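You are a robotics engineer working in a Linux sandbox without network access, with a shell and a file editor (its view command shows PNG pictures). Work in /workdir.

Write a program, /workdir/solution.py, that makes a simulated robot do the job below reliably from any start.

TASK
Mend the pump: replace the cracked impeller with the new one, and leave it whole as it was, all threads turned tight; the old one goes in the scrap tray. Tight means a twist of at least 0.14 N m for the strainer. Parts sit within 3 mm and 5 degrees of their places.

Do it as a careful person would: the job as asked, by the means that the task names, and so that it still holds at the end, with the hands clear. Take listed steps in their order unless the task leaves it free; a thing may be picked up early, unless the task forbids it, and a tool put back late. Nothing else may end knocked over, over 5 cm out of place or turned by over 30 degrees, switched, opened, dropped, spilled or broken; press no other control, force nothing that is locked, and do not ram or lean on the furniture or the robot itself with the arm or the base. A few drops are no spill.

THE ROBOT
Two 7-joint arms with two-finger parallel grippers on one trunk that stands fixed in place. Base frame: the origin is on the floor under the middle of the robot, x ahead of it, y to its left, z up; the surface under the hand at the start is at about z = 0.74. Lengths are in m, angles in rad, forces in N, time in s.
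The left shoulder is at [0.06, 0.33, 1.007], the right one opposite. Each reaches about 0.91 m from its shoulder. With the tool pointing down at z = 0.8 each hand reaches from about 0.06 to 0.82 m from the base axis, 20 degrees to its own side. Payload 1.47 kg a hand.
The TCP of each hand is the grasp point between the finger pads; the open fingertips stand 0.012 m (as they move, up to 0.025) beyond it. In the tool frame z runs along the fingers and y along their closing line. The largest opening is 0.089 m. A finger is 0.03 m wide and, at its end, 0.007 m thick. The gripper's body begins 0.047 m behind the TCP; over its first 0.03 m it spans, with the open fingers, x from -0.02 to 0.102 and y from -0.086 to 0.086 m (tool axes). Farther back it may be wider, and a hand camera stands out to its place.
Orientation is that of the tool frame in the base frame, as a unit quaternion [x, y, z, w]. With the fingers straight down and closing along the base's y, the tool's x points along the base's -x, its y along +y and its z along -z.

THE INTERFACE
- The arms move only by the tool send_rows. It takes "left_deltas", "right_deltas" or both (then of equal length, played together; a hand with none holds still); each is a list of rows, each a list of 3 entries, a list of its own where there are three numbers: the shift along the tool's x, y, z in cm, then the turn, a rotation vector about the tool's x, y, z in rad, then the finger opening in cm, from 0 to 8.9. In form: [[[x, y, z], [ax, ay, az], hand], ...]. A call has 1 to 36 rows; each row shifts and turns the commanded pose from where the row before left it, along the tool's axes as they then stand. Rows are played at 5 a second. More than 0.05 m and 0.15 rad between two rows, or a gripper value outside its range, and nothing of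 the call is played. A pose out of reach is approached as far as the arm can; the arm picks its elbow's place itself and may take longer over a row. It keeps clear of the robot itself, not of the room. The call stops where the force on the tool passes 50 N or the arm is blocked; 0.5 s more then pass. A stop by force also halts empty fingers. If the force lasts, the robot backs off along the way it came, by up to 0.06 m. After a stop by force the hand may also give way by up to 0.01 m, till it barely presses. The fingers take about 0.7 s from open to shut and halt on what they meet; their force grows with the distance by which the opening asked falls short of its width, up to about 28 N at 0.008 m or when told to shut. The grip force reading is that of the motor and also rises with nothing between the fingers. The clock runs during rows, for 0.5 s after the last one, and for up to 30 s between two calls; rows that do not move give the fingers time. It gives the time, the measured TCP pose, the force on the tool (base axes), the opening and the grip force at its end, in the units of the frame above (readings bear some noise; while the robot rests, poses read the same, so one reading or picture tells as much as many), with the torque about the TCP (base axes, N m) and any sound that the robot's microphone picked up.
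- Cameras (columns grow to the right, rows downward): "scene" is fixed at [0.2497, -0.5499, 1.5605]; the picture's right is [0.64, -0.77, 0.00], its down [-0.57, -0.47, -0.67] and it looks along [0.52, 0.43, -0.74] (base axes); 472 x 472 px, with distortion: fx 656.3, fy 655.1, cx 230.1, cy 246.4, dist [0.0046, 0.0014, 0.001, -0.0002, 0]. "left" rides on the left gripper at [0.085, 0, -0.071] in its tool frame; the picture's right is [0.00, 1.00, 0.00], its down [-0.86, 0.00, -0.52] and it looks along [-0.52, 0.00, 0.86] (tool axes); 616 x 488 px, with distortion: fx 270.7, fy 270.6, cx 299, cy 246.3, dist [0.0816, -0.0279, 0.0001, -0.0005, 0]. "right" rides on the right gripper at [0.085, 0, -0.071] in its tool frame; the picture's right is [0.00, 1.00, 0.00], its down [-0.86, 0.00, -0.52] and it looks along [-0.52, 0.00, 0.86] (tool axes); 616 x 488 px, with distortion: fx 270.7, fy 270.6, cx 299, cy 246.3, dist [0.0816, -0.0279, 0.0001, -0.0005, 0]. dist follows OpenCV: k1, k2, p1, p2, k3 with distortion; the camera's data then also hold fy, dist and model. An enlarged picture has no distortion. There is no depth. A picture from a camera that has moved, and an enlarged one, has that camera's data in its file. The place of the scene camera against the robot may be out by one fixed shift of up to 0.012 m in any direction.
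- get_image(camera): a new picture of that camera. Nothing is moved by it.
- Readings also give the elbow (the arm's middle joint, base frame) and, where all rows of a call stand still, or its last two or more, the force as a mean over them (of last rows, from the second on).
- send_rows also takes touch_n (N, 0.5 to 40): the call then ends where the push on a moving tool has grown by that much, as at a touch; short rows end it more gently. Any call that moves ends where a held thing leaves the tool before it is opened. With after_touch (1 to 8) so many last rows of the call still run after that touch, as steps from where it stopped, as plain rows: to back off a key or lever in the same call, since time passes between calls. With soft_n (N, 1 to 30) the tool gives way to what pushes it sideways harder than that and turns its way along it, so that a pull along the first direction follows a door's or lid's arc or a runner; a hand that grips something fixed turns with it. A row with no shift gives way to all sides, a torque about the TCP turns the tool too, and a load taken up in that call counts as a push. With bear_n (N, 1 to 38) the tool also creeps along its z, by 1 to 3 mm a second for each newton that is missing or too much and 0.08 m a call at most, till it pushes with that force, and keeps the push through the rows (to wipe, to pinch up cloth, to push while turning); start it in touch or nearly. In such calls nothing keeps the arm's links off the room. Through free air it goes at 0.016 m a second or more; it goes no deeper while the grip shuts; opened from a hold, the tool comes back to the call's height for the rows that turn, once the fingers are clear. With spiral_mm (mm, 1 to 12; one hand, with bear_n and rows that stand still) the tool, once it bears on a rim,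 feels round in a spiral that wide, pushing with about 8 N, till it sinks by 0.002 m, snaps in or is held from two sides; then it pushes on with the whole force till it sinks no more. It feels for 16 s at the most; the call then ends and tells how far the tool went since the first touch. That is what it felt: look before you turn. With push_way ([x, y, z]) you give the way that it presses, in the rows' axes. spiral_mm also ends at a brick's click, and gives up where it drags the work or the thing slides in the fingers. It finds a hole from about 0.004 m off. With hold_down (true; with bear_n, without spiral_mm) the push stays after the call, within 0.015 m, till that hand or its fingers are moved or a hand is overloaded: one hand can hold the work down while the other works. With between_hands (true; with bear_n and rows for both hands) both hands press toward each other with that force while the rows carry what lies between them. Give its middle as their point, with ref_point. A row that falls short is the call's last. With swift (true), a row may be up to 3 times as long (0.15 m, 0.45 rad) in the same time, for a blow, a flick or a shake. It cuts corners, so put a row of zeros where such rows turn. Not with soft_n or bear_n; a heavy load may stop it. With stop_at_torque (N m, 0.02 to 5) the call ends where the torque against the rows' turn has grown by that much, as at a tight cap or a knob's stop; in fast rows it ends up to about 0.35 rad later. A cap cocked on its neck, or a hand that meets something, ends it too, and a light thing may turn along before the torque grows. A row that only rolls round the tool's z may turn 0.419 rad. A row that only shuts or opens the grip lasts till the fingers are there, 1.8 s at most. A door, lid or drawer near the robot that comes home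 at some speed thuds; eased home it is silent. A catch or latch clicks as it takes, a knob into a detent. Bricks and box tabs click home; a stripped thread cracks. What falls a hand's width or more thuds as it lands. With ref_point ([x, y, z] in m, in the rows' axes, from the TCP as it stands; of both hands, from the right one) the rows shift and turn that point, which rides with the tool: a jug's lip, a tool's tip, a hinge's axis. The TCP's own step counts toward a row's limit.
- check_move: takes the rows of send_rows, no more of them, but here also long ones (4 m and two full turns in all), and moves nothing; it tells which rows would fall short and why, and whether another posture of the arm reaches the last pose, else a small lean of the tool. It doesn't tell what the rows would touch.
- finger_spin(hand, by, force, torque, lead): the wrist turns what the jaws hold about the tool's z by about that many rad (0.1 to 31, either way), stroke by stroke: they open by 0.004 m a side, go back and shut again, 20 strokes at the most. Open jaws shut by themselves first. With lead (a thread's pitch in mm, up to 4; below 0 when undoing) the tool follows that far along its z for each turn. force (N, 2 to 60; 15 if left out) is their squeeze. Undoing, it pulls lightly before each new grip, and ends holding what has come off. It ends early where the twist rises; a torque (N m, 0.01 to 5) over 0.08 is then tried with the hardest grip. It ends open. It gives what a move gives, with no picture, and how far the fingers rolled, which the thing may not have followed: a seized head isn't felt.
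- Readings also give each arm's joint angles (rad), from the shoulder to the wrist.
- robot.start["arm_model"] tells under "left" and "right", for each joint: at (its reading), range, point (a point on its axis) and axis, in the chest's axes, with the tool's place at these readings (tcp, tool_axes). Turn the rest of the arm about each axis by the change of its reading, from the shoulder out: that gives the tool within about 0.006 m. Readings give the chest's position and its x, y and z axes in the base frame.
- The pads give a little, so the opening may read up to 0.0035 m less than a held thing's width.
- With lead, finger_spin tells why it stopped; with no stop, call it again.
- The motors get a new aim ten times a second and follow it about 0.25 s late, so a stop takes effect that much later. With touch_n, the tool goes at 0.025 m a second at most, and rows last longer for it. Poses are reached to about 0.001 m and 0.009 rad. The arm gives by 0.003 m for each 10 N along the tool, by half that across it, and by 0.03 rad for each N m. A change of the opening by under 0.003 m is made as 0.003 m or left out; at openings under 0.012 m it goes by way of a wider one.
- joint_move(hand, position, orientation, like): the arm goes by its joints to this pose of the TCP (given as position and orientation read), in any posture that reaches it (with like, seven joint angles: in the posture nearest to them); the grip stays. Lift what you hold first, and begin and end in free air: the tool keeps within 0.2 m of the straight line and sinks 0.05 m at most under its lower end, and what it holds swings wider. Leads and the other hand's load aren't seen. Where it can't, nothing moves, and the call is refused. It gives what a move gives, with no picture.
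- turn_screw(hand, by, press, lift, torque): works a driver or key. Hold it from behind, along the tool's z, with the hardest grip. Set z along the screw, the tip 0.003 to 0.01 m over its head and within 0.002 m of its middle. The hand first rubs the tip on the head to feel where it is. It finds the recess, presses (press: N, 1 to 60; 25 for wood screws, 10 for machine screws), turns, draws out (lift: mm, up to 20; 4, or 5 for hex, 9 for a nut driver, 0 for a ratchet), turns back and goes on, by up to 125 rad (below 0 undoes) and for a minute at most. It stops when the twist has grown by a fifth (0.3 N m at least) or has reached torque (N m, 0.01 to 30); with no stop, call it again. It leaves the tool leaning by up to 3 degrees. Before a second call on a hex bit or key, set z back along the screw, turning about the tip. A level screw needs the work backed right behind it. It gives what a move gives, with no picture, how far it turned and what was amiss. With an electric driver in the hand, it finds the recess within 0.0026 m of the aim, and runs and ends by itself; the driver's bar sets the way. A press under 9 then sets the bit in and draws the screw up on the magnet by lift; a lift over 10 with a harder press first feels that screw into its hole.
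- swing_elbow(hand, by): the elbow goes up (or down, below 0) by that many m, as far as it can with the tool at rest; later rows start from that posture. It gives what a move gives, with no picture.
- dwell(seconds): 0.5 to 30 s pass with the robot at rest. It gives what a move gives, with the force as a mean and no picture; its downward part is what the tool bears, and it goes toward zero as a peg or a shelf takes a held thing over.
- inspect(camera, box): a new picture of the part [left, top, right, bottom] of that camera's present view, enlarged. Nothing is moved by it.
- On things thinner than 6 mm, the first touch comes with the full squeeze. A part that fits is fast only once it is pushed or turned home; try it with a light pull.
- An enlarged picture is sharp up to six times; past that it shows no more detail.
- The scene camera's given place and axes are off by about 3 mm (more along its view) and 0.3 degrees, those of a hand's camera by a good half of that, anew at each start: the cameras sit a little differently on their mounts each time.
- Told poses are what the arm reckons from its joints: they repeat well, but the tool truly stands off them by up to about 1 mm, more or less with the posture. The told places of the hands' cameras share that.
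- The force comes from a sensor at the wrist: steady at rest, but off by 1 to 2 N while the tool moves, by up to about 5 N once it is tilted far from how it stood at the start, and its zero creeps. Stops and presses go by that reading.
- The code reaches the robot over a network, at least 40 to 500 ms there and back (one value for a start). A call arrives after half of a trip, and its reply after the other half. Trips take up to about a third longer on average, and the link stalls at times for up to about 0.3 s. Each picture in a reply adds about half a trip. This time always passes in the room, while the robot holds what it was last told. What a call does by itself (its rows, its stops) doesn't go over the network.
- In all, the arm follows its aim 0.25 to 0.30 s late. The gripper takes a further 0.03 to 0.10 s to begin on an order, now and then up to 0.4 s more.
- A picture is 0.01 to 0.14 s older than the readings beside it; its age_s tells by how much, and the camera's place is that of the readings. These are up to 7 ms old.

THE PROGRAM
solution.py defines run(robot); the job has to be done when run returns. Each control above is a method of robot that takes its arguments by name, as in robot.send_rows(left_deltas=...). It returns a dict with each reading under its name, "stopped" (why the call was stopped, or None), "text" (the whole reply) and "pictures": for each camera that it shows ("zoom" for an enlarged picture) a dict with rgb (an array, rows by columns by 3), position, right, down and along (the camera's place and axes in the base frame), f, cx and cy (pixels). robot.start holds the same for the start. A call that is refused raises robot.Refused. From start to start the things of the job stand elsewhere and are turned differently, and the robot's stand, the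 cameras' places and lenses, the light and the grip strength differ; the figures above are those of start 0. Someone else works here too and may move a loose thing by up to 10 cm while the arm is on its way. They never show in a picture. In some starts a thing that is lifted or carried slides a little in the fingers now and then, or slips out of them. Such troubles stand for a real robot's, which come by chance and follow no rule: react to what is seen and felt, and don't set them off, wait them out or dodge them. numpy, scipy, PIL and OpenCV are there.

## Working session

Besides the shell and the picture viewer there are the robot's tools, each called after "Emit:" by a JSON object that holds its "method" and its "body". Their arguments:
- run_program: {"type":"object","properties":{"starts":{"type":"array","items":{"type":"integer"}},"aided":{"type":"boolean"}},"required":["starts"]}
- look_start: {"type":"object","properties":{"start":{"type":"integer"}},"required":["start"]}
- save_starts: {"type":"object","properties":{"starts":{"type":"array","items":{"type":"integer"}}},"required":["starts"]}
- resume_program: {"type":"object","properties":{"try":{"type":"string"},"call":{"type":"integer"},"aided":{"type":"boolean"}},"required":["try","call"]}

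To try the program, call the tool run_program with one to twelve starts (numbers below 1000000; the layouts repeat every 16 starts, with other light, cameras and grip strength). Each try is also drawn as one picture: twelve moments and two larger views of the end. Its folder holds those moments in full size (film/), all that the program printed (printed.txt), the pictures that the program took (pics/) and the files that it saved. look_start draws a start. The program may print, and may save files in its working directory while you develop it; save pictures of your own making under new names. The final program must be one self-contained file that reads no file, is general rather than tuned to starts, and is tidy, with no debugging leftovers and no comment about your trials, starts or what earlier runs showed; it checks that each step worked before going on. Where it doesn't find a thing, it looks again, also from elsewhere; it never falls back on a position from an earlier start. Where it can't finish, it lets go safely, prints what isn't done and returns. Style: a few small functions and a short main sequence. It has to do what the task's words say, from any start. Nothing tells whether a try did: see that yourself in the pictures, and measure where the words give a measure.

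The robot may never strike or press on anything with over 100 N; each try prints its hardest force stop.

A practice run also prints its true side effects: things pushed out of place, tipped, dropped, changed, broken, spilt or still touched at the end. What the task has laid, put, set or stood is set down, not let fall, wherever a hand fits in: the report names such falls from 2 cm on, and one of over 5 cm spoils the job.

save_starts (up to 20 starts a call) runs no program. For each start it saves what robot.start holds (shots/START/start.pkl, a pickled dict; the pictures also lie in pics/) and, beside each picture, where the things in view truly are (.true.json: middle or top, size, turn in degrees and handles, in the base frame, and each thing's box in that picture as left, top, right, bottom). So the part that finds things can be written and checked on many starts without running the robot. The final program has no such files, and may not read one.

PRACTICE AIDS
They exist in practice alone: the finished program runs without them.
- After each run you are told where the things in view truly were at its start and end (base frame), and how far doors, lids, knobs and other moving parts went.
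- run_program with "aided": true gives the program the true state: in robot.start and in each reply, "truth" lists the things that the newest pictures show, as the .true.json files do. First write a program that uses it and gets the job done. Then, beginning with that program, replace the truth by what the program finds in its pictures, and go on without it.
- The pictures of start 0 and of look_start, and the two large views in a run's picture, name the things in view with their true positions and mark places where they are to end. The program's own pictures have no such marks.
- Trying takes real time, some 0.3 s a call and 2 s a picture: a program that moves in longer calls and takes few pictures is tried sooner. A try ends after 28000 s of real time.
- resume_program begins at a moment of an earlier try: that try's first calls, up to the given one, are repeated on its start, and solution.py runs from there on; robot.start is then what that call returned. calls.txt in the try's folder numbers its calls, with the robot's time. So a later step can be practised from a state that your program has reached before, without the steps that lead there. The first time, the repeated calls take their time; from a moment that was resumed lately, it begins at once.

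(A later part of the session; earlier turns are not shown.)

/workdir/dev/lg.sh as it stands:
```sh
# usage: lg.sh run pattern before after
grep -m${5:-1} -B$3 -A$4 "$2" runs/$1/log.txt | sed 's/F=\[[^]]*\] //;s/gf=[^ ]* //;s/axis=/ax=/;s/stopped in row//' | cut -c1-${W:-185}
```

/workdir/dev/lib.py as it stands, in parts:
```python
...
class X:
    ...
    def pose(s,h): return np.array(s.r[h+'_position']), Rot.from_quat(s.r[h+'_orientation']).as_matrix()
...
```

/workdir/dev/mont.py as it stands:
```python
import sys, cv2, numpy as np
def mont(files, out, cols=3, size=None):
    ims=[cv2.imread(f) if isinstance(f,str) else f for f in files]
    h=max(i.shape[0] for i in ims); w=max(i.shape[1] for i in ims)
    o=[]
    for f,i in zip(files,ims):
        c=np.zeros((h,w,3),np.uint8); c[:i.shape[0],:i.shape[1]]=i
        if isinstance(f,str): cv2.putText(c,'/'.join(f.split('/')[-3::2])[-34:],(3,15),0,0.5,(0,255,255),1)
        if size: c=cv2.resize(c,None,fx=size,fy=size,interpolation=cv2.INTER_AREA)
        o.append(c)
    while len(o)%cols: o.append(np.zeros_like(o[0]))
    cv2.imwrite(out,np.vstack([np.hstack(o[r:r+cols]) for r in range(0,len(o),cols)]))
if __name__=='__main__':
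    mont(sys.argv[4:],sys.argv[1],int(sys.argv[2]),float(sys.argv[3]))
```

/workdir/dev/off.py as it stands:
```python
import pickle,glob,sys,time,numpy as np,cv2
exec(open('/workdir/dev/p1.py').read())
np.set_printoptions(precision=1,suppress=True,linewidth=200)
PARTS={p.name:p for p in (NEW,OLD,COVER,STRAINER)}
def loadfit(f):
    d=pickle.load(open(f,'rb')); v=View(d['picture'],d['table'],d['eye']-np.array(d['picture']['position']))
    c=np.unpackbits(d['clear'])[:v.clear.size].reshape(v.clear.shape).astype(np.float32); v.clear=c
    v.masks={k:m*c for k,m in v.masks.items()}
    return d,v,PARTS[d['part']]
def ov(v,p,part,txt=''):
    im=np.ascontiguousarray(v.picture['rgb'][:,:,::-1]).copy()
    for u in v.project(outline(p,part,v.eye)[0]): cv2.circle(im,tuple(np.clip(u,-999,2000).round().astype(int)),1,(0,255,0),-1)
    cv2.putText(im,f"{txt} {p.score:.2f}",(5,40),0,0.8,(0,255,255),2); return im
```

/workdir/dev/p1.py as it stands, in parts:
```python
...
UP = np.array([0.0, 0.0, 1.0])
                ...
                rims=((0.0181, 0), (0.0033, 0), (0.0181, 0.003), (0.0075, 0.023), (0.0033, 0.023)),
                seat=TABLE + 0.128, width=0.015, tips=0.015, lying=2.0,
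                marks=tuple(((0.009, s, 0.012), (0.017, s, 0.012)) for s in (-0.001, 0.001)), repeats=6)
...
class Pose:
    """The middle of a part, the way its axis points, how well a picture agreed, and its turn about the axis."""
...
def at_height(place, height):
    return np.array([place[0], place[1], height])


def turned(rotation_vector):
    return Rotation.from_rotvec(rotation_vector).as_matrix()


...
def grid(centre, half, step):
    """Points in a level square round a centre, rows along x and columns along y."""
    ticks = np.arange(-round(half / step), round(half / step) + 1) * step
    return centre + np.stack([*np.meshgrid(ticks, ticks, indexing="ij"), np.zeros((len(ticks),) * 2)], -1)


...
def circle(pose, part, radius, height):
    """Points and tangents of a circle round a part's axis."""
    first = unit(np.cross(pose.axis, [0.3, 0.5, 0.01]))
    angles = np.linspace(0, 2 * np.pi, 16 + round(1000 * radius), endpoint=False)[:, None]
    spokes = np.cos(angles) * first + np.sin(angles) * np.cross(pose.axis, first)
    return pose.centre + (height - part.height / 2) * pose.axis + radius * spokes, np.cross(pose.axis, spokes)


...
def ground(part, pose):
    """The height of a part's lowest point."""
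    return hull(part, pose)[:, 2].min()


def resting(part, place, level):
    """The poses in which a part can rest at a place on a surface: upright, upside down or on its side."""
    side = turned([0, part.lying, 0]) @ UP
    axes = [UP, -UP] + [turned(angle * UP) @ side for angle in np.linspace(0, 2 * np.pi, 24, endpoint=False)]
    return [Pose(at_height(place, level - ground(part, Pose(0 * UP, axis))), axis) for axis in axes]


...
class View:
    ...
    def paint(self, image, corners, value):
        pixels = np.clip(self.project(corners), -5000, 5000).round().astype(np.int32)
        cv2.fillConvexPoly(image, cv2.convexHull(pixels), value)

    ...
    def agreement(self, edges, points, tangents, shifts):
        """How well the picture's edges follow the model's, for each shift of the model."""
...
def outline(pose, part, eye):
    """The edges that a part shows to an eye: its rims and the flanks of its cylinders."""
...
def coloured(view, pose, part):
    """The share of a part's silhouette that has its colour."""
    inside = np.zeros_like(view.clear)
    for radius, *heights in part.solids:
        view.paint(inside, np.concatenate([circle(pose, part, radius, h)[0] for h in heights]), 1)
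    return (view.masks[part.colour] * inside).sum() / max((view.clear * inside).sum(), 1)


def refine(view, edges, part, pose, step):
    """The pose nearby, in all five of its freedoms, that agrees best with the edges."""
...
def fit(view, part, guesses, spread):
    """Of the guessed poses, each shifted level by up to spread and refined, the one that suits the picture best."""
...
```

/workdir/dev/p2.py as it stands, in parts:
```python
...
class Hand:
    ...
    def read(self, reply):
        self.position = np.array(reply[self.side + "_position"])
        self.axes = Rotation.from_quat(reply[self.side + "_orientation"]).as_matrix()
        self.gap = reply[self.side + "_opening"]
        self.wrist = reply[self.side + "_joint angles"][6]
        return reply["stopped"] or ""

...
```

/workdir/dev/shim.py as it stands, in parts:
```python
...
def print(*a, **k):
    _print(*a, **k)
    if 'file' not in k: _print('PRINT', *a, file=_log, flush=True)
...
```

```bash
cd /workdir && for s in 35 36; do echo == $s; grep -v "^#\|leaflet" runs/014_start$s/log.txt | sed 's/err=.*//;s/axis=/ax=/' | awk '/INJECTED/{n++} n>=1' | cut -c1-110 | grep -v "truth.*tilt=0 " | head -70; done
```

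```text
== 35
INJECTED DROP
    truth #46 pump cover [0.858, -0.446, 0.767] yaw=84.0 tilt=90 z=[0.735, 0.799]
PRINT the pump cover slipped out of the fingers; trying again
    truth #47 pump cover [0.859, -0.443, 0.766] yaw=84.0 tilt=90 z=[0.733, 0.799]
    fit8 #56 pump cover [ 0.8876 -0.4603  0.7536] ax=[ 1.   -0.08  0.01] score=0.44 
    fit9 #57 pump cover [ 0.8655 -0.445   0.7678] ax=[-0.99  0.11 -0.  ] score=0.74 
    fit10 #62 cracked impeller [ 0.6201 -0.0415  0.879 ] ax=[-0. -0.  1.] score=0.73 
INJECTED DROP
PRINT the cracked impeller slipped out of the fingers; trying again
    fit11 #71 cracked impeller [ 0.6171 -0.0354  0.8581] ax=[ 0.01  0.06 -1.  ] score=0.42 
    fit12 #72 cracked impeller [ 0.6044 -0.4265  0.7602] ax=[ 0.56 -0.74 -0.38] score=0.36 
    fit13 #73 cracked impeller [0.6907 0.0477 0.7487] ax=[ 0.74  0.39 -0.55] score=0.41 
    fit14 #74 cracked impeller [ 0.628  -0.0315  0.8639] ax=[0.02 0.04 1.  ] score=0.65 
    fit15 #79 cracked impeller [ 0.6212 -0.0391  0.8798] ax=[0.07 0.09 0.99] score=0.61 
    fit16 #85 cracked impeller [ 0.6202 -0.0409  0.8793] ax=[-0.02  0.    1.  ] score=0.70 
    truth #89 cracked impeller [0.515, 0.107, 0.781] yaw=-107.0 tilt=1 z=[0.77, 0.793]
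    fit17 #94 cracked impeller [0.5152 0.1056 0.751 ] ax=[-0.    0.01  1.  ] score=0.73 
    fit18 #100 cracked impeller [0.516  0.1082 0.7536] ax=[-0. -0.  1.] score=0.67 
    fit19 #110 cracked impeller [0.6999 0.1627 0.7575] ax=[-0. -0.  1.] score=0.72 
    fit20 #115 new impeller [ 0.6238 -0.2766  0.7502] ax=[0.02 0.01 1.  ] score=0.77 
    fit21 #120 new impeller [ 0.6237 -0.2738  0.7512] ax=[0. 0. 1.] score=0.70 
    truth #125 new impeller [0.618, -0.041, 0.918] yaw=28.0 tilt=1 z=[0.906, 0.93]
    fit22 #131 new impeller [ 0.6195 -0.0413  0.8795] ax=[0.01 0.01 1.  ] score=0.69 
    truth #135 pump cover [0.868, -0.442, 0.766] yaw=82.0 tilt=90 z=[0.733, 0.799]
PRINT the right hand met something on its way down; trying again
    truth #138 pump cover [0.87, -0.441, 0.766] yaw=82.0 tilt=90 z=[0.733, 0.799]
PRINT the right hand met something on its way down; trying again
    truth #141 pump cover [0.898, -0.439, 0.766] yaw=79.0 tilt=90 z=[0.733, 0.799]
    truth #142 pump cover [0.934, -0.44, 0.766] yaw=74.0 tilt=90 z=[0.733, 0.799]
PRINT the right hand met something on its way down; trying again
    truth #146 pump cover [0.936, -0.441, 0.766] yaw=74.0 tilt=90 z=[0.733, 0.799]
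PRINT the right hand met something on its way down; trying again
    truth #150 pump cover [0.94, -0.441, 0.766] yaw=74.0 tilt=90 z=[0.733, 0.799]
PRINT the right hand met something on its way down; trying again
    fit23 #156 pump cover [ 0.8615 -0.4737  0.7648] ax=[-1.    0.   -0.03] score=0.00 
PRINT the pump cover is not where it was thought to be; trying again
    fit24 #167 pump cover [ 1.0039 -0.4743  0.7658] ax=[0.58 0.81 0.06] score=0.20 
    fit25 #168 pump cover [ 0.9492 -0.4392  0.7586] ax=[-0.47 -0.86  0.19] score=0.79 
PRINT the left hand did not get to [ 0.936 -0.43   1.084]: out of reach; trying again
    truth #173 pump cover [0.96, -0.442, 0.766] yaw=71.0 tilt=90 z=[0.733, 0.799]
    truth #174 pump cover [0.975, -0.444, 0.766] yaw=70.0 tilt=90 z=[0.733, 0.799]
PRINT the right hand met something on its way down; trying again
    truth #178 pump cover [0.981, -0.446, 0.766] yaw=69.0 tilt=90 z=[0.733, 0.799]
PRINT the right hand met something on its way down; trying again
    truth #183 pump cover [0.986, -0.448, 0.766] yaw=68.0 tilt=90 z=[0.733, 0.799]
    fit26 #185 pump cover [ 0.9176 -0.4164  0.7641] ax=[-0.01 -1.   -0.  ] score=0.00 
PRINT the pump cover is not where it was thought to be; trying again
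    truth #186 pump cover [0.987, -0.448, 0.766] yaw=68.0 tilt=90 z=[0.733, 0.799]
PRINT Stopped, as the pump cover was not found. Not done: put the cover back, screw the strainer on.
== 36
INJECTED DROP
    truth #46 pump cover [0.568, -0.363, 0.756] yaw=21.0 tilt=180 z=[0.74, 0.773]
PRINT the pump cover slipped out of the fingers; trying again
    fit8 #51 pump cover [ 0.5672 -0.3609  0.758 ] ax=[-0.   -0.02 -1.  ] score=0.84 
    fit9 #55 cracked impeller [ 0.6693 -0.1388  0.8808] ax=[-0.01  0.01  1.  ] score=0.67 
    truth #58 cracked impeller [0.67, -0.14, 0.915] yaw=-90.0 tilt=1 z=[0.903, 0.926]
    truth #59 cracked impeller [0.592, 0.021, 0.757] yaw=147.0 tilt=104 z=[0.73, 0.784]
INJECTED DROP
    truth #60 cracked impeller [0.571, 0.016, 0.753] yaw=75.0 tilt=127 z=[0.727, 0.779]
PRINT the cracked impeller slipped out of the fingers; trying again
    fit10 #65 cracked impeller [0.585  0.0106 0.739 ] ax=[ 0.57 -0.53 -0.63] score=0.82 
    fit11 #70 cracked impeller [0.5661 0.0197 0.7411] ax=[ 0.47 -0.75 -0.47] score=0.43 
PRINT the cracked impeller is not where it was thought to be; trying again
    fit12 #75 cracked impeller [0.5638 0.0231 0.7471] ax=[-0.86  0.3  -0.4 ] score=0.33 
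    fit13 #76 cracked impeller [0.8349 0.1717 0.7525] ax=[ 0.29 -0.85 -0.44] score=0.37 
    fit14 #77 cracked impeller [ 0.8652 -0.3096  0.7541] ax=[ 0.05 -0.98 -0.21] score=0.24 
    fit15 #78 cracked impeller [ 1.0551 -0.1017  0.7525] ax=[ 0.89  0.17 -0.43] score=0.41 
    fit16 #79 cracked impeller [0.5666 0.0181 0.7521] ax=[ 0.7   0.62 -0.34] score=0.42 
    fit17 #80 cracked impeller [ 0.9065 -0.2001  0.7498] ax=[-0.07 -0.93 -0.36] score=0.19 
    fit18 #86 cracked impeller [ 0.6325 -0.4975  0.7909] ax=[ 0.82 -0.3  -0.48] score=0.39 
    fit19 #87 cracked impeller [0.5612 0.0129 0.7517] ax=[-0.02 -0.03 -1.  ] score=0.35 
    fit20 #88 cracked impeller [ 0.8664 -0.3098  0.7525] ax=[ 0.05 -0.98 -0.18] score=0.24 
    fit21 #89 cracked impeller [ 0.8976 -0.2021  0.7567] ax=[ 0.12 -0.96 -0.25] score=0.18 
    fit22 #90 cracked impeller [ 1.0499 -0.1032  0.7552] ax=[ 0.9   0.17 -0.41] score=0.42 
    fit23 #91 cracked impeller [ 0.8838 -0.3259  0.7495] ax=[ 0.03  1.   -0.01] score=0.59 
PRINT the right hand met something on its way down; trying again
PRINT the right hand met something on its way down; trying again
PRINT the left hand did not get to [ 0.871 -0.326  1.092]: out of reach; trying again
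PRINT the left hand did not get to [ 0.78  -0.216  1.088]: out of reach; trying again
PRINT the left hand did not get to [ 0.778 -0.214  1.095]: out of reach; trying again
PRINT the left hand did not get to [ 0.777 -0.214  1.095]: out of reach; trying again
PRINT the left hand did not get to [ 0.775 -0.212  1.094]: out of reach; trying again
PRINT the left hand did not get to [ 0.774 -0.212  1.108]: out of reach; trying again
PRINT the left hand did not get to [ 0.774 -0.211  1.107]: out of reach; trying again
PRINT the left hand did not get to [ 0.773 -0.21   1.107]: out of reach; trying again
PRINT the left hand did not get to [ 0.772 -0.209  1.107]: out of reach; trying again
PRINT the left hand did not get to [ 0.772 -0.208  1.107]: out of reach; trying again
PRINT Stopped, as the cracked impeller could not be put in its place. Not done: scrap the cracked impeller, fi
```

```bash
cd /workdir && python3 dev/mont.py dev/m.png 3 0.8 runs/014_start36/fit{10,11,12,16,19,23}.jpg; grep -h "truth.*impeller" runs/01[0-4]*/log.txt | grep -v "tilt=[0-9] \|tilt=[0-9][0-9] " | sed 's/.*impeller//' | cut -c1-90 | sort | uniq | head -30
```

```text
 [0.422, -0.038, 0.754] yaw=-113.0 tilt=163 z=[0.736, 0.772]
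 [0.562, 0.328, 0.807] yaw=152.0 tilt=159 z=[0.79, 0.825]
 [0.571, 0.016, 0.753] yaw=75.0 tilt=127 z=[0.727, 0.779]
 [0.592, 0.021, 0.757] yaw=147.0 tilt=104 z=[0.73, 0.784]
```

View /workdir/dev/m.png

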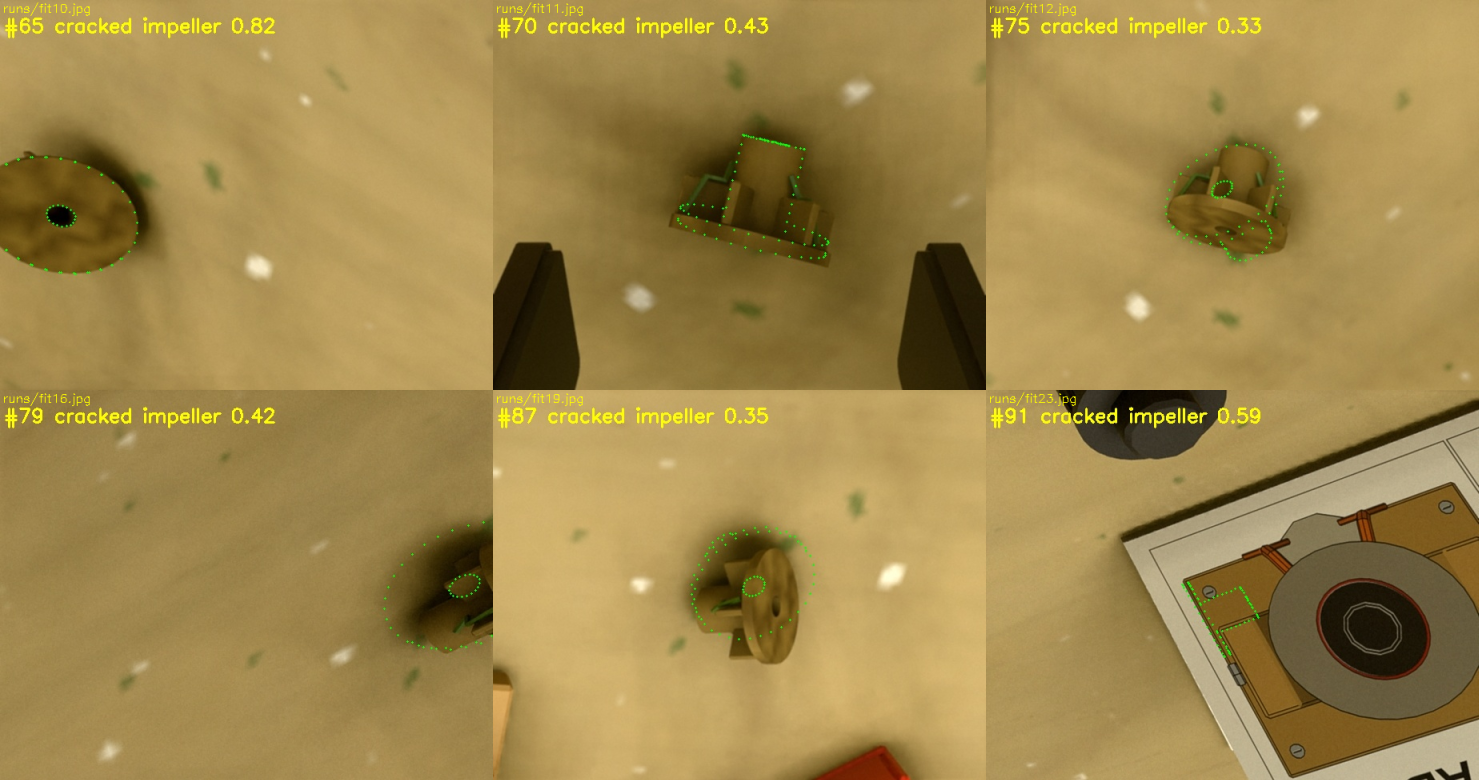

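```bash
cd /workdir && sed -i 's/tips=0.015, lying=2.0,/tips=0.015, lying=2.22,/' dev/p1.py && cat > dev/t7.py <<'EOF'
exec(open('/workdir/dev/off.py').read())
from multiprocessing import Pool
def shares(view,pose,part):
    inside = np.zeros_like(view.clear)
    for radius, *heights in part.solids:
        view.paint(inside, np.concatenate([circle(pose, part, radius, h)[0] for h in heights]), 1)
    px=view.picture['f']/((pose.centre-view.eye)@view.axes[2])
    d=cv2.distanceTransform(np.uint8(inside==0),cv2.DIST_L2,3)/px
    ring=(d>0.003)&(d<0.015)
    f=lambda m,w:(m*w).sum()/max((view.clear*w).sum(),1)
    return f(view.masks[part.colour],inside),f(view.masks[part.colour],ring),f(view.masks['table'],inside),f(view.masks['table'],ring)
def job(f):
    d,v,part=loadfit(f); t=d['truth']
    gs=[Pose(*g) for g in d['guesses']]
    if len(gs)<20 or not t: return None
    g=gs[-26]; gs=gs[:-26]+resting(part,g.centre,ground(part,g))
    p=fit(v,part,gs,0.025)
    s=(p.centre-v.eye); e=np.array(t['centre'])-v.eye; off=np.linalg.norm(e-s*(e@s)/(s@s))
    return f[9:],part.name[:3],len(gs)>26,off,p.score,np.degrees(p.tilt),t['tilt'],shares(v,p,part),p.centre
fs=sorted(glob.glob('runs/014_start3[3456]/fit*.pkl'))
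with Pool(2) as P: out=[o for o in P.map(job,fs) if o]
pickle.dump(out,open('/tmp/t7.pkl','wb'))
for o in out:
    true=o[3]<0.015
    if (true and (o[4]<0.62 or abs(o[5]-o[6])>8 or o[6]>10)) or (not true and o[4]>0.38): print(o[0],o[1],'close' if o[2] else 'far','TRUE' if true else 'false',f"{o[4]:.2f} tilt {o[5]:.0f}/{o[6]}",np.round(np.array(o[7])*100))
for k in('str','pum','cra','new'):
    a=np.array([o[7] for o in out if o[1]==k and o[3]<0.015]); print(k,len(a),(a.min(0)*100).round(),(a.max(0)*100).round())
EOF
time python3 dev/t7.py
```

```text
start33/fit08.pkl str far false 0.38 tilt 109/93 [85. 19.  4. 47.]
start33/fit09.pkl str far false 0.41 tilt 88/93 [66.  3.  1. 32.]
start33/fit13.pkl str far false 0.39 tilt 89/93 [88. 36.  8. 52.]
start33/fit30.pkl str far false 0.38 tilt 90/93 [87. 18.  8. 79.]
start33/fit44.pkl str far TRUE 0.37 tilt 90/93 [55.  7.  7. 65.]
start34/fit10.pkl cra far false 0.56 tilt 133/0 [70. 38.  0. 21.]
start34/fit22.pkl new far false 0.50 tilt 135/0 [98. 63.  1. 10.]
start34/fit32.pkl pum close TRUE 0.79 tilt 90/90 [90.  0.  0. 49.]
start34/fit33.pkl pum close TRUE 0.81 tilt 90/90 [91.  0.  0. 71.]
start35/fit08.pkl pum far TRUE 0.44 tilt 89/90 [87.  0.  0.  8.]
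start35/fit09.pkl pum far TRUE 0.74 tilt 90/90 [85.  0.  0. 12.]
start35/fit11.pkl cra far TRUE 0.47 tilt 127/0 [83.  0.  0.  2.]
start35/fit13.pkl cra far false 0.41 tilt 126/0 [68. 18.  0. 12.]
start35/fit15.pkl cra close TRUE 0.61 tilt 7/0 [83.  0.  7.  0.]
start35/fit25.pkl pum far TRUE 0.79 tilt 79/90 [58.  5.  0.  2.]
start36/fit08.pkl pum far TRUE 0.84 tilt 179/180 [84.  0.  0. 92.]
start36/fit10.pkl cra far TRUE 0.83 tilt 127/127 [97. 13.  1. 88.]
start36/fit11.pkl cra close TRUE 0.52 tilt 127/127 [99. 42.  0. 67.]
start36/fit12.pkl cra far TRUE 0.33 tilt 129/127 [69.  3. 24. 96.]
start36/fit13.pkl cra far false 0.43 tilt 132/127 [78. 30.  1. 41.]
start36/fit16.pkl cra far TRUE 0.38 tilt 139/127 [88.  0. 14. 99.]
start36/fit19.pkl cra far TRUE 0.65 tilt 126/127 [76.  9.  4. 90.]
str 28 [55.  0.  0. 16.] [92.  7.  7. 78.]
pum 17 [58.  0.  0.  2.] [91.  5.  0. 99.]
cra 18 [69.  0.  0.  0.] [ 99.  42.  24. 100.]
new 10 [51.  0.  0. 17.] [ 98.  33.   3. 100.]
real	1m12.355s
user	2m15.064s
sys	0m3.413s
```

```bash
cd /workdir && cat > dev/t8.py <<'EOF'
exec(open('/workdir/dev/off.py').read())
ims=[]
for f in sys.argv[1:]:
    d,v,part=loadfit('runs/'+f+'.pkl'); gs=[Pose(*g) for g in d['guesses']]
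    g=gs[-26]; gs=gs[:-26]+resting(part,g.centre,ground(part,g))
    p=fit(v,part,gs,0.025); ims.append(cv2.resize(ov(v,p,part,f[9:]),(492,390)))
while len(ims)%3: ims.append(ims[0]*0)
cv2.imwrite('dev/m.png',np.vstack([np.hstack(ims[i:i+3]) for i in range(0,len(ims),3)]))
EOF
python3 dev/t8.py 014_start36/fit{11,12,16} 014_start34/fit{10,22} 014_start33/fit44 014_start35/fit{08,11,15}
```

```text
(no output)
```

View /workdir/dev/m.png

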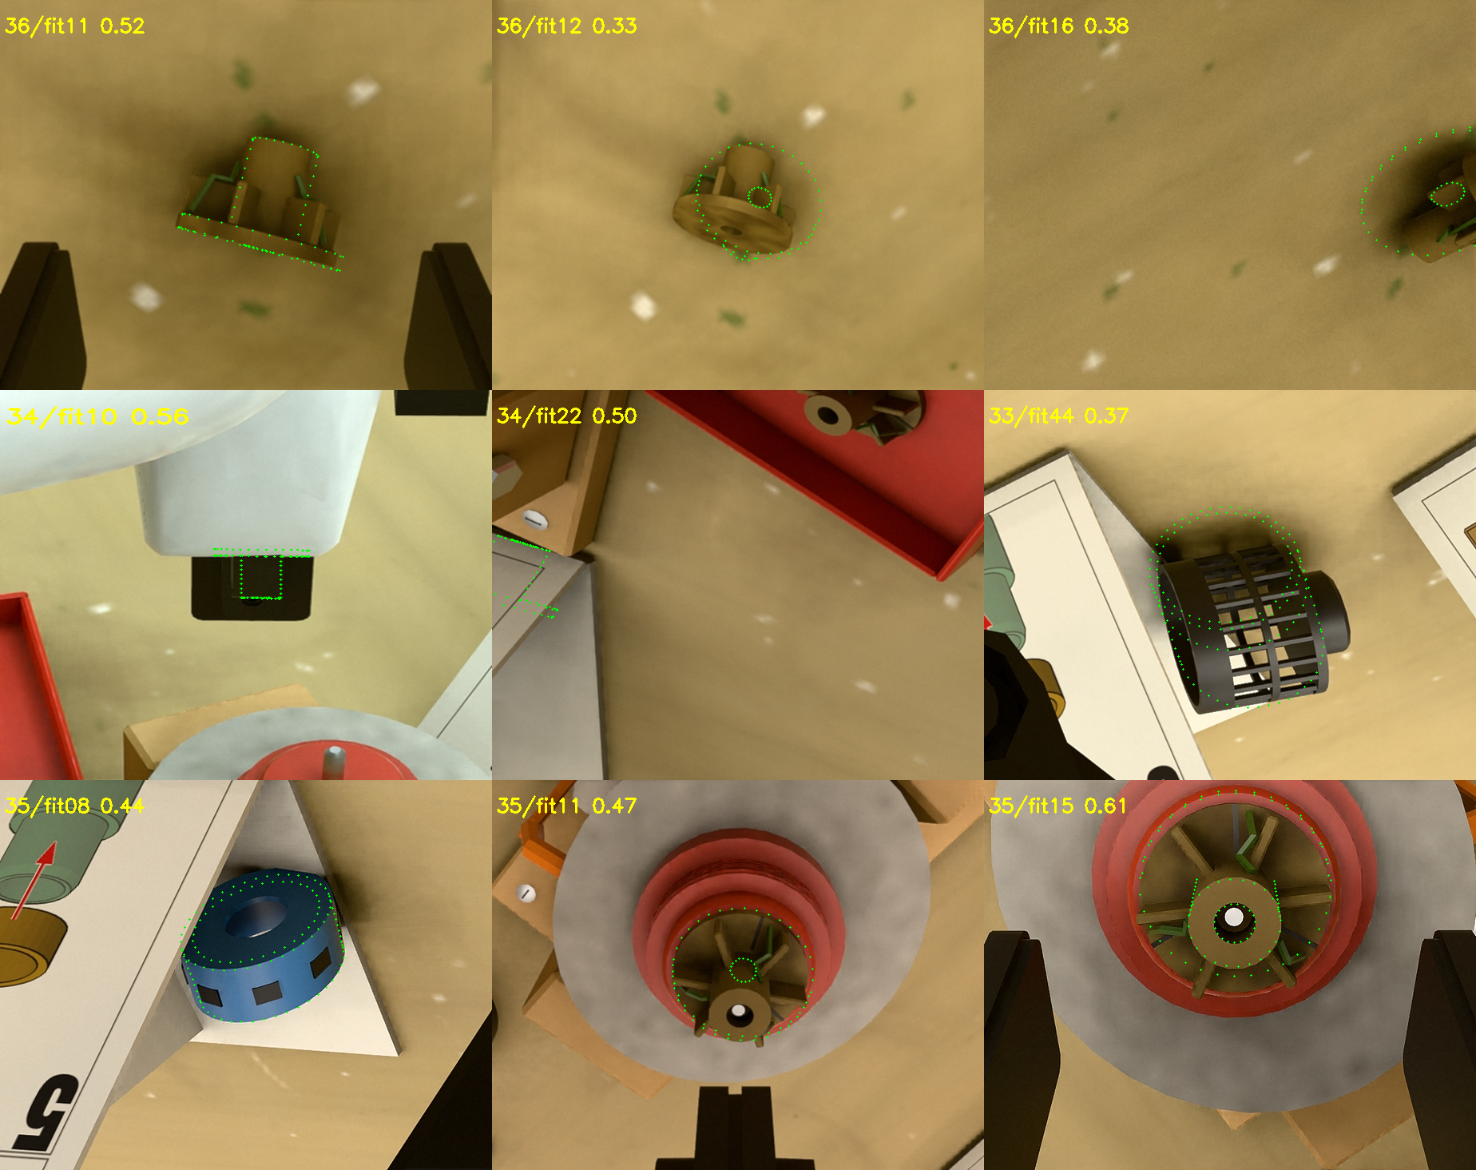

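```bash
cd /workdir && cat > dev/t9.py <<'EOF'
exec(open('/workdir/dev/off.py').read())
ims=[]
def rest2(part,place,level,n):
    side = turned([0, part.lying, 0]) @ UP
    axes = [UP, -UP] + [turned(angle * UP) @ side for angle in np.linspace(0, 2 * np.pi, n, endpoint=False)]
    return [Pose(at_height(place, level - ground(part, Pose(0 * UP, axis))), axis) for axis in axes]
def fit2(view, part, guesses, spread,stages,blur0,g=0.002):
    pixel = (guesses[0].centre - view.eye) @ view.axes[2] / view.picture["f"]
    edges, shifts = view.edges(max(1.0, blur0 / pixel)), grid(np.zeros(3), spread, g).reshape(-1, 3)
    found = []
    for guess in guesses:
        scores = view.agreement(edges, *outline(guess, part, view.eye), shifts)
        found.append(Pose(guess.centre + shifts[scores.argmax()], guess.axis, scores.max()))
    found.sort(key=lambda p:-p.score); c=found[:]
    for step, count in stages:
        edges = view.edges(max(1.0, step / pixel))
        found = [refine(view, edges, part, pose, step) for pose in sorted(found, key=lambda pose: -pose.score)[:count]]
    for pose in found:
        pose.score *= min(1.0, coloured(view, pose, part) / 0.5)
    p=max(found, key=lambda pose: pose.score)
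    near=[(i,round(q.score,2)) for i,q in enumerate(c) if q.axis@p.axis>0.98]
    print('   coarse best',round(c[0].score,2),'winner rank',near[:2],'shift',(p.centre-guesses[0].centre)*1e3)
    return p
for f in sys.argv[1:]:
    d,v,part=loadfit('runs/'+f+'.pkl'); gs=[Pose(*g) for g in d['guesses']]
    g=gs[-26]; print(f)
    for n,sp,st,b,gr in ((72,0.035,((0.001, 74), (0.0005, 74), (0.00025, 74)),0.001,0.002),(72,0.035,((0.0005, 74), (0.00025, 74)),0.0005,0.001),(36,0.025,((0.0005, 12), (0.00025, 5)),0.0005,0.001)):
        t0=time.time(); p=fit2(v,part,rest2(part,g.centre,ground(part,g),n),sp,st,b,gr); ims.append(cv2.resize(ov(v,p,part,f[9:]+f' {time.time()-t0:.0f}s'),(492,390)))
cv2.imwrite('dev/m.png',np.vstack([np.hstack(ims[i:i+3]) for i in range(0,len(ims),3)]))
EOF
python3 dev/t9.py 014_start36/fit12 014_start33/fit44 014_start35/fit08
```

```text
014_start36/fit12
   coarse best 0.46 winner rank [(23, np.float64(0.39)), (27, np.float64(0.34))] shift [ 0.3 -0.4  0.5]
   coarse best 0.53 winner rank [(0, np.float64(0.53)), (1, np.float64(0.46))] shift [ 0.3 -0.5  0.8]
   coarse best 0.53 winner rank [(0, np.float64(0.53)), (1, np.float64(0.4))] shift [ 0.3 -0.5  0.8]
014_start33/fit44
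   coarse best 0.44 winner rank [(5, np.float64(0.41)), (8, np.float64(0.4))] shift [32.  -4.6 -5.2]
   coarse best 0.39 winner rank [(4, np.float64(0.36)), (6, np.float64(0.35))] shift [27.2 -3.5 -0.9]
   coarse best 0.39 winner rank [(0, np.float64(0.39)), (1, np.float64(0.38))] shift [ 21.8 -14.6  -3.1]
014_start35/fit08
   coarse best 0.67 winner rank [(0, np.float64(0.67)), (1, np.float64(0.61))] shift [-37.4  25.9  11.3]
   coarse best 0.64 winner rank [(0, np.float64(0.64)), (1, np.float64(0.57))] shift [-37.6  26.2  11.5]
   coarse best 0.31 winner rank [(0, np.float64(0.31)), (3, np.float64(0.29))] shift [-20.3  20.3   7.8]
```

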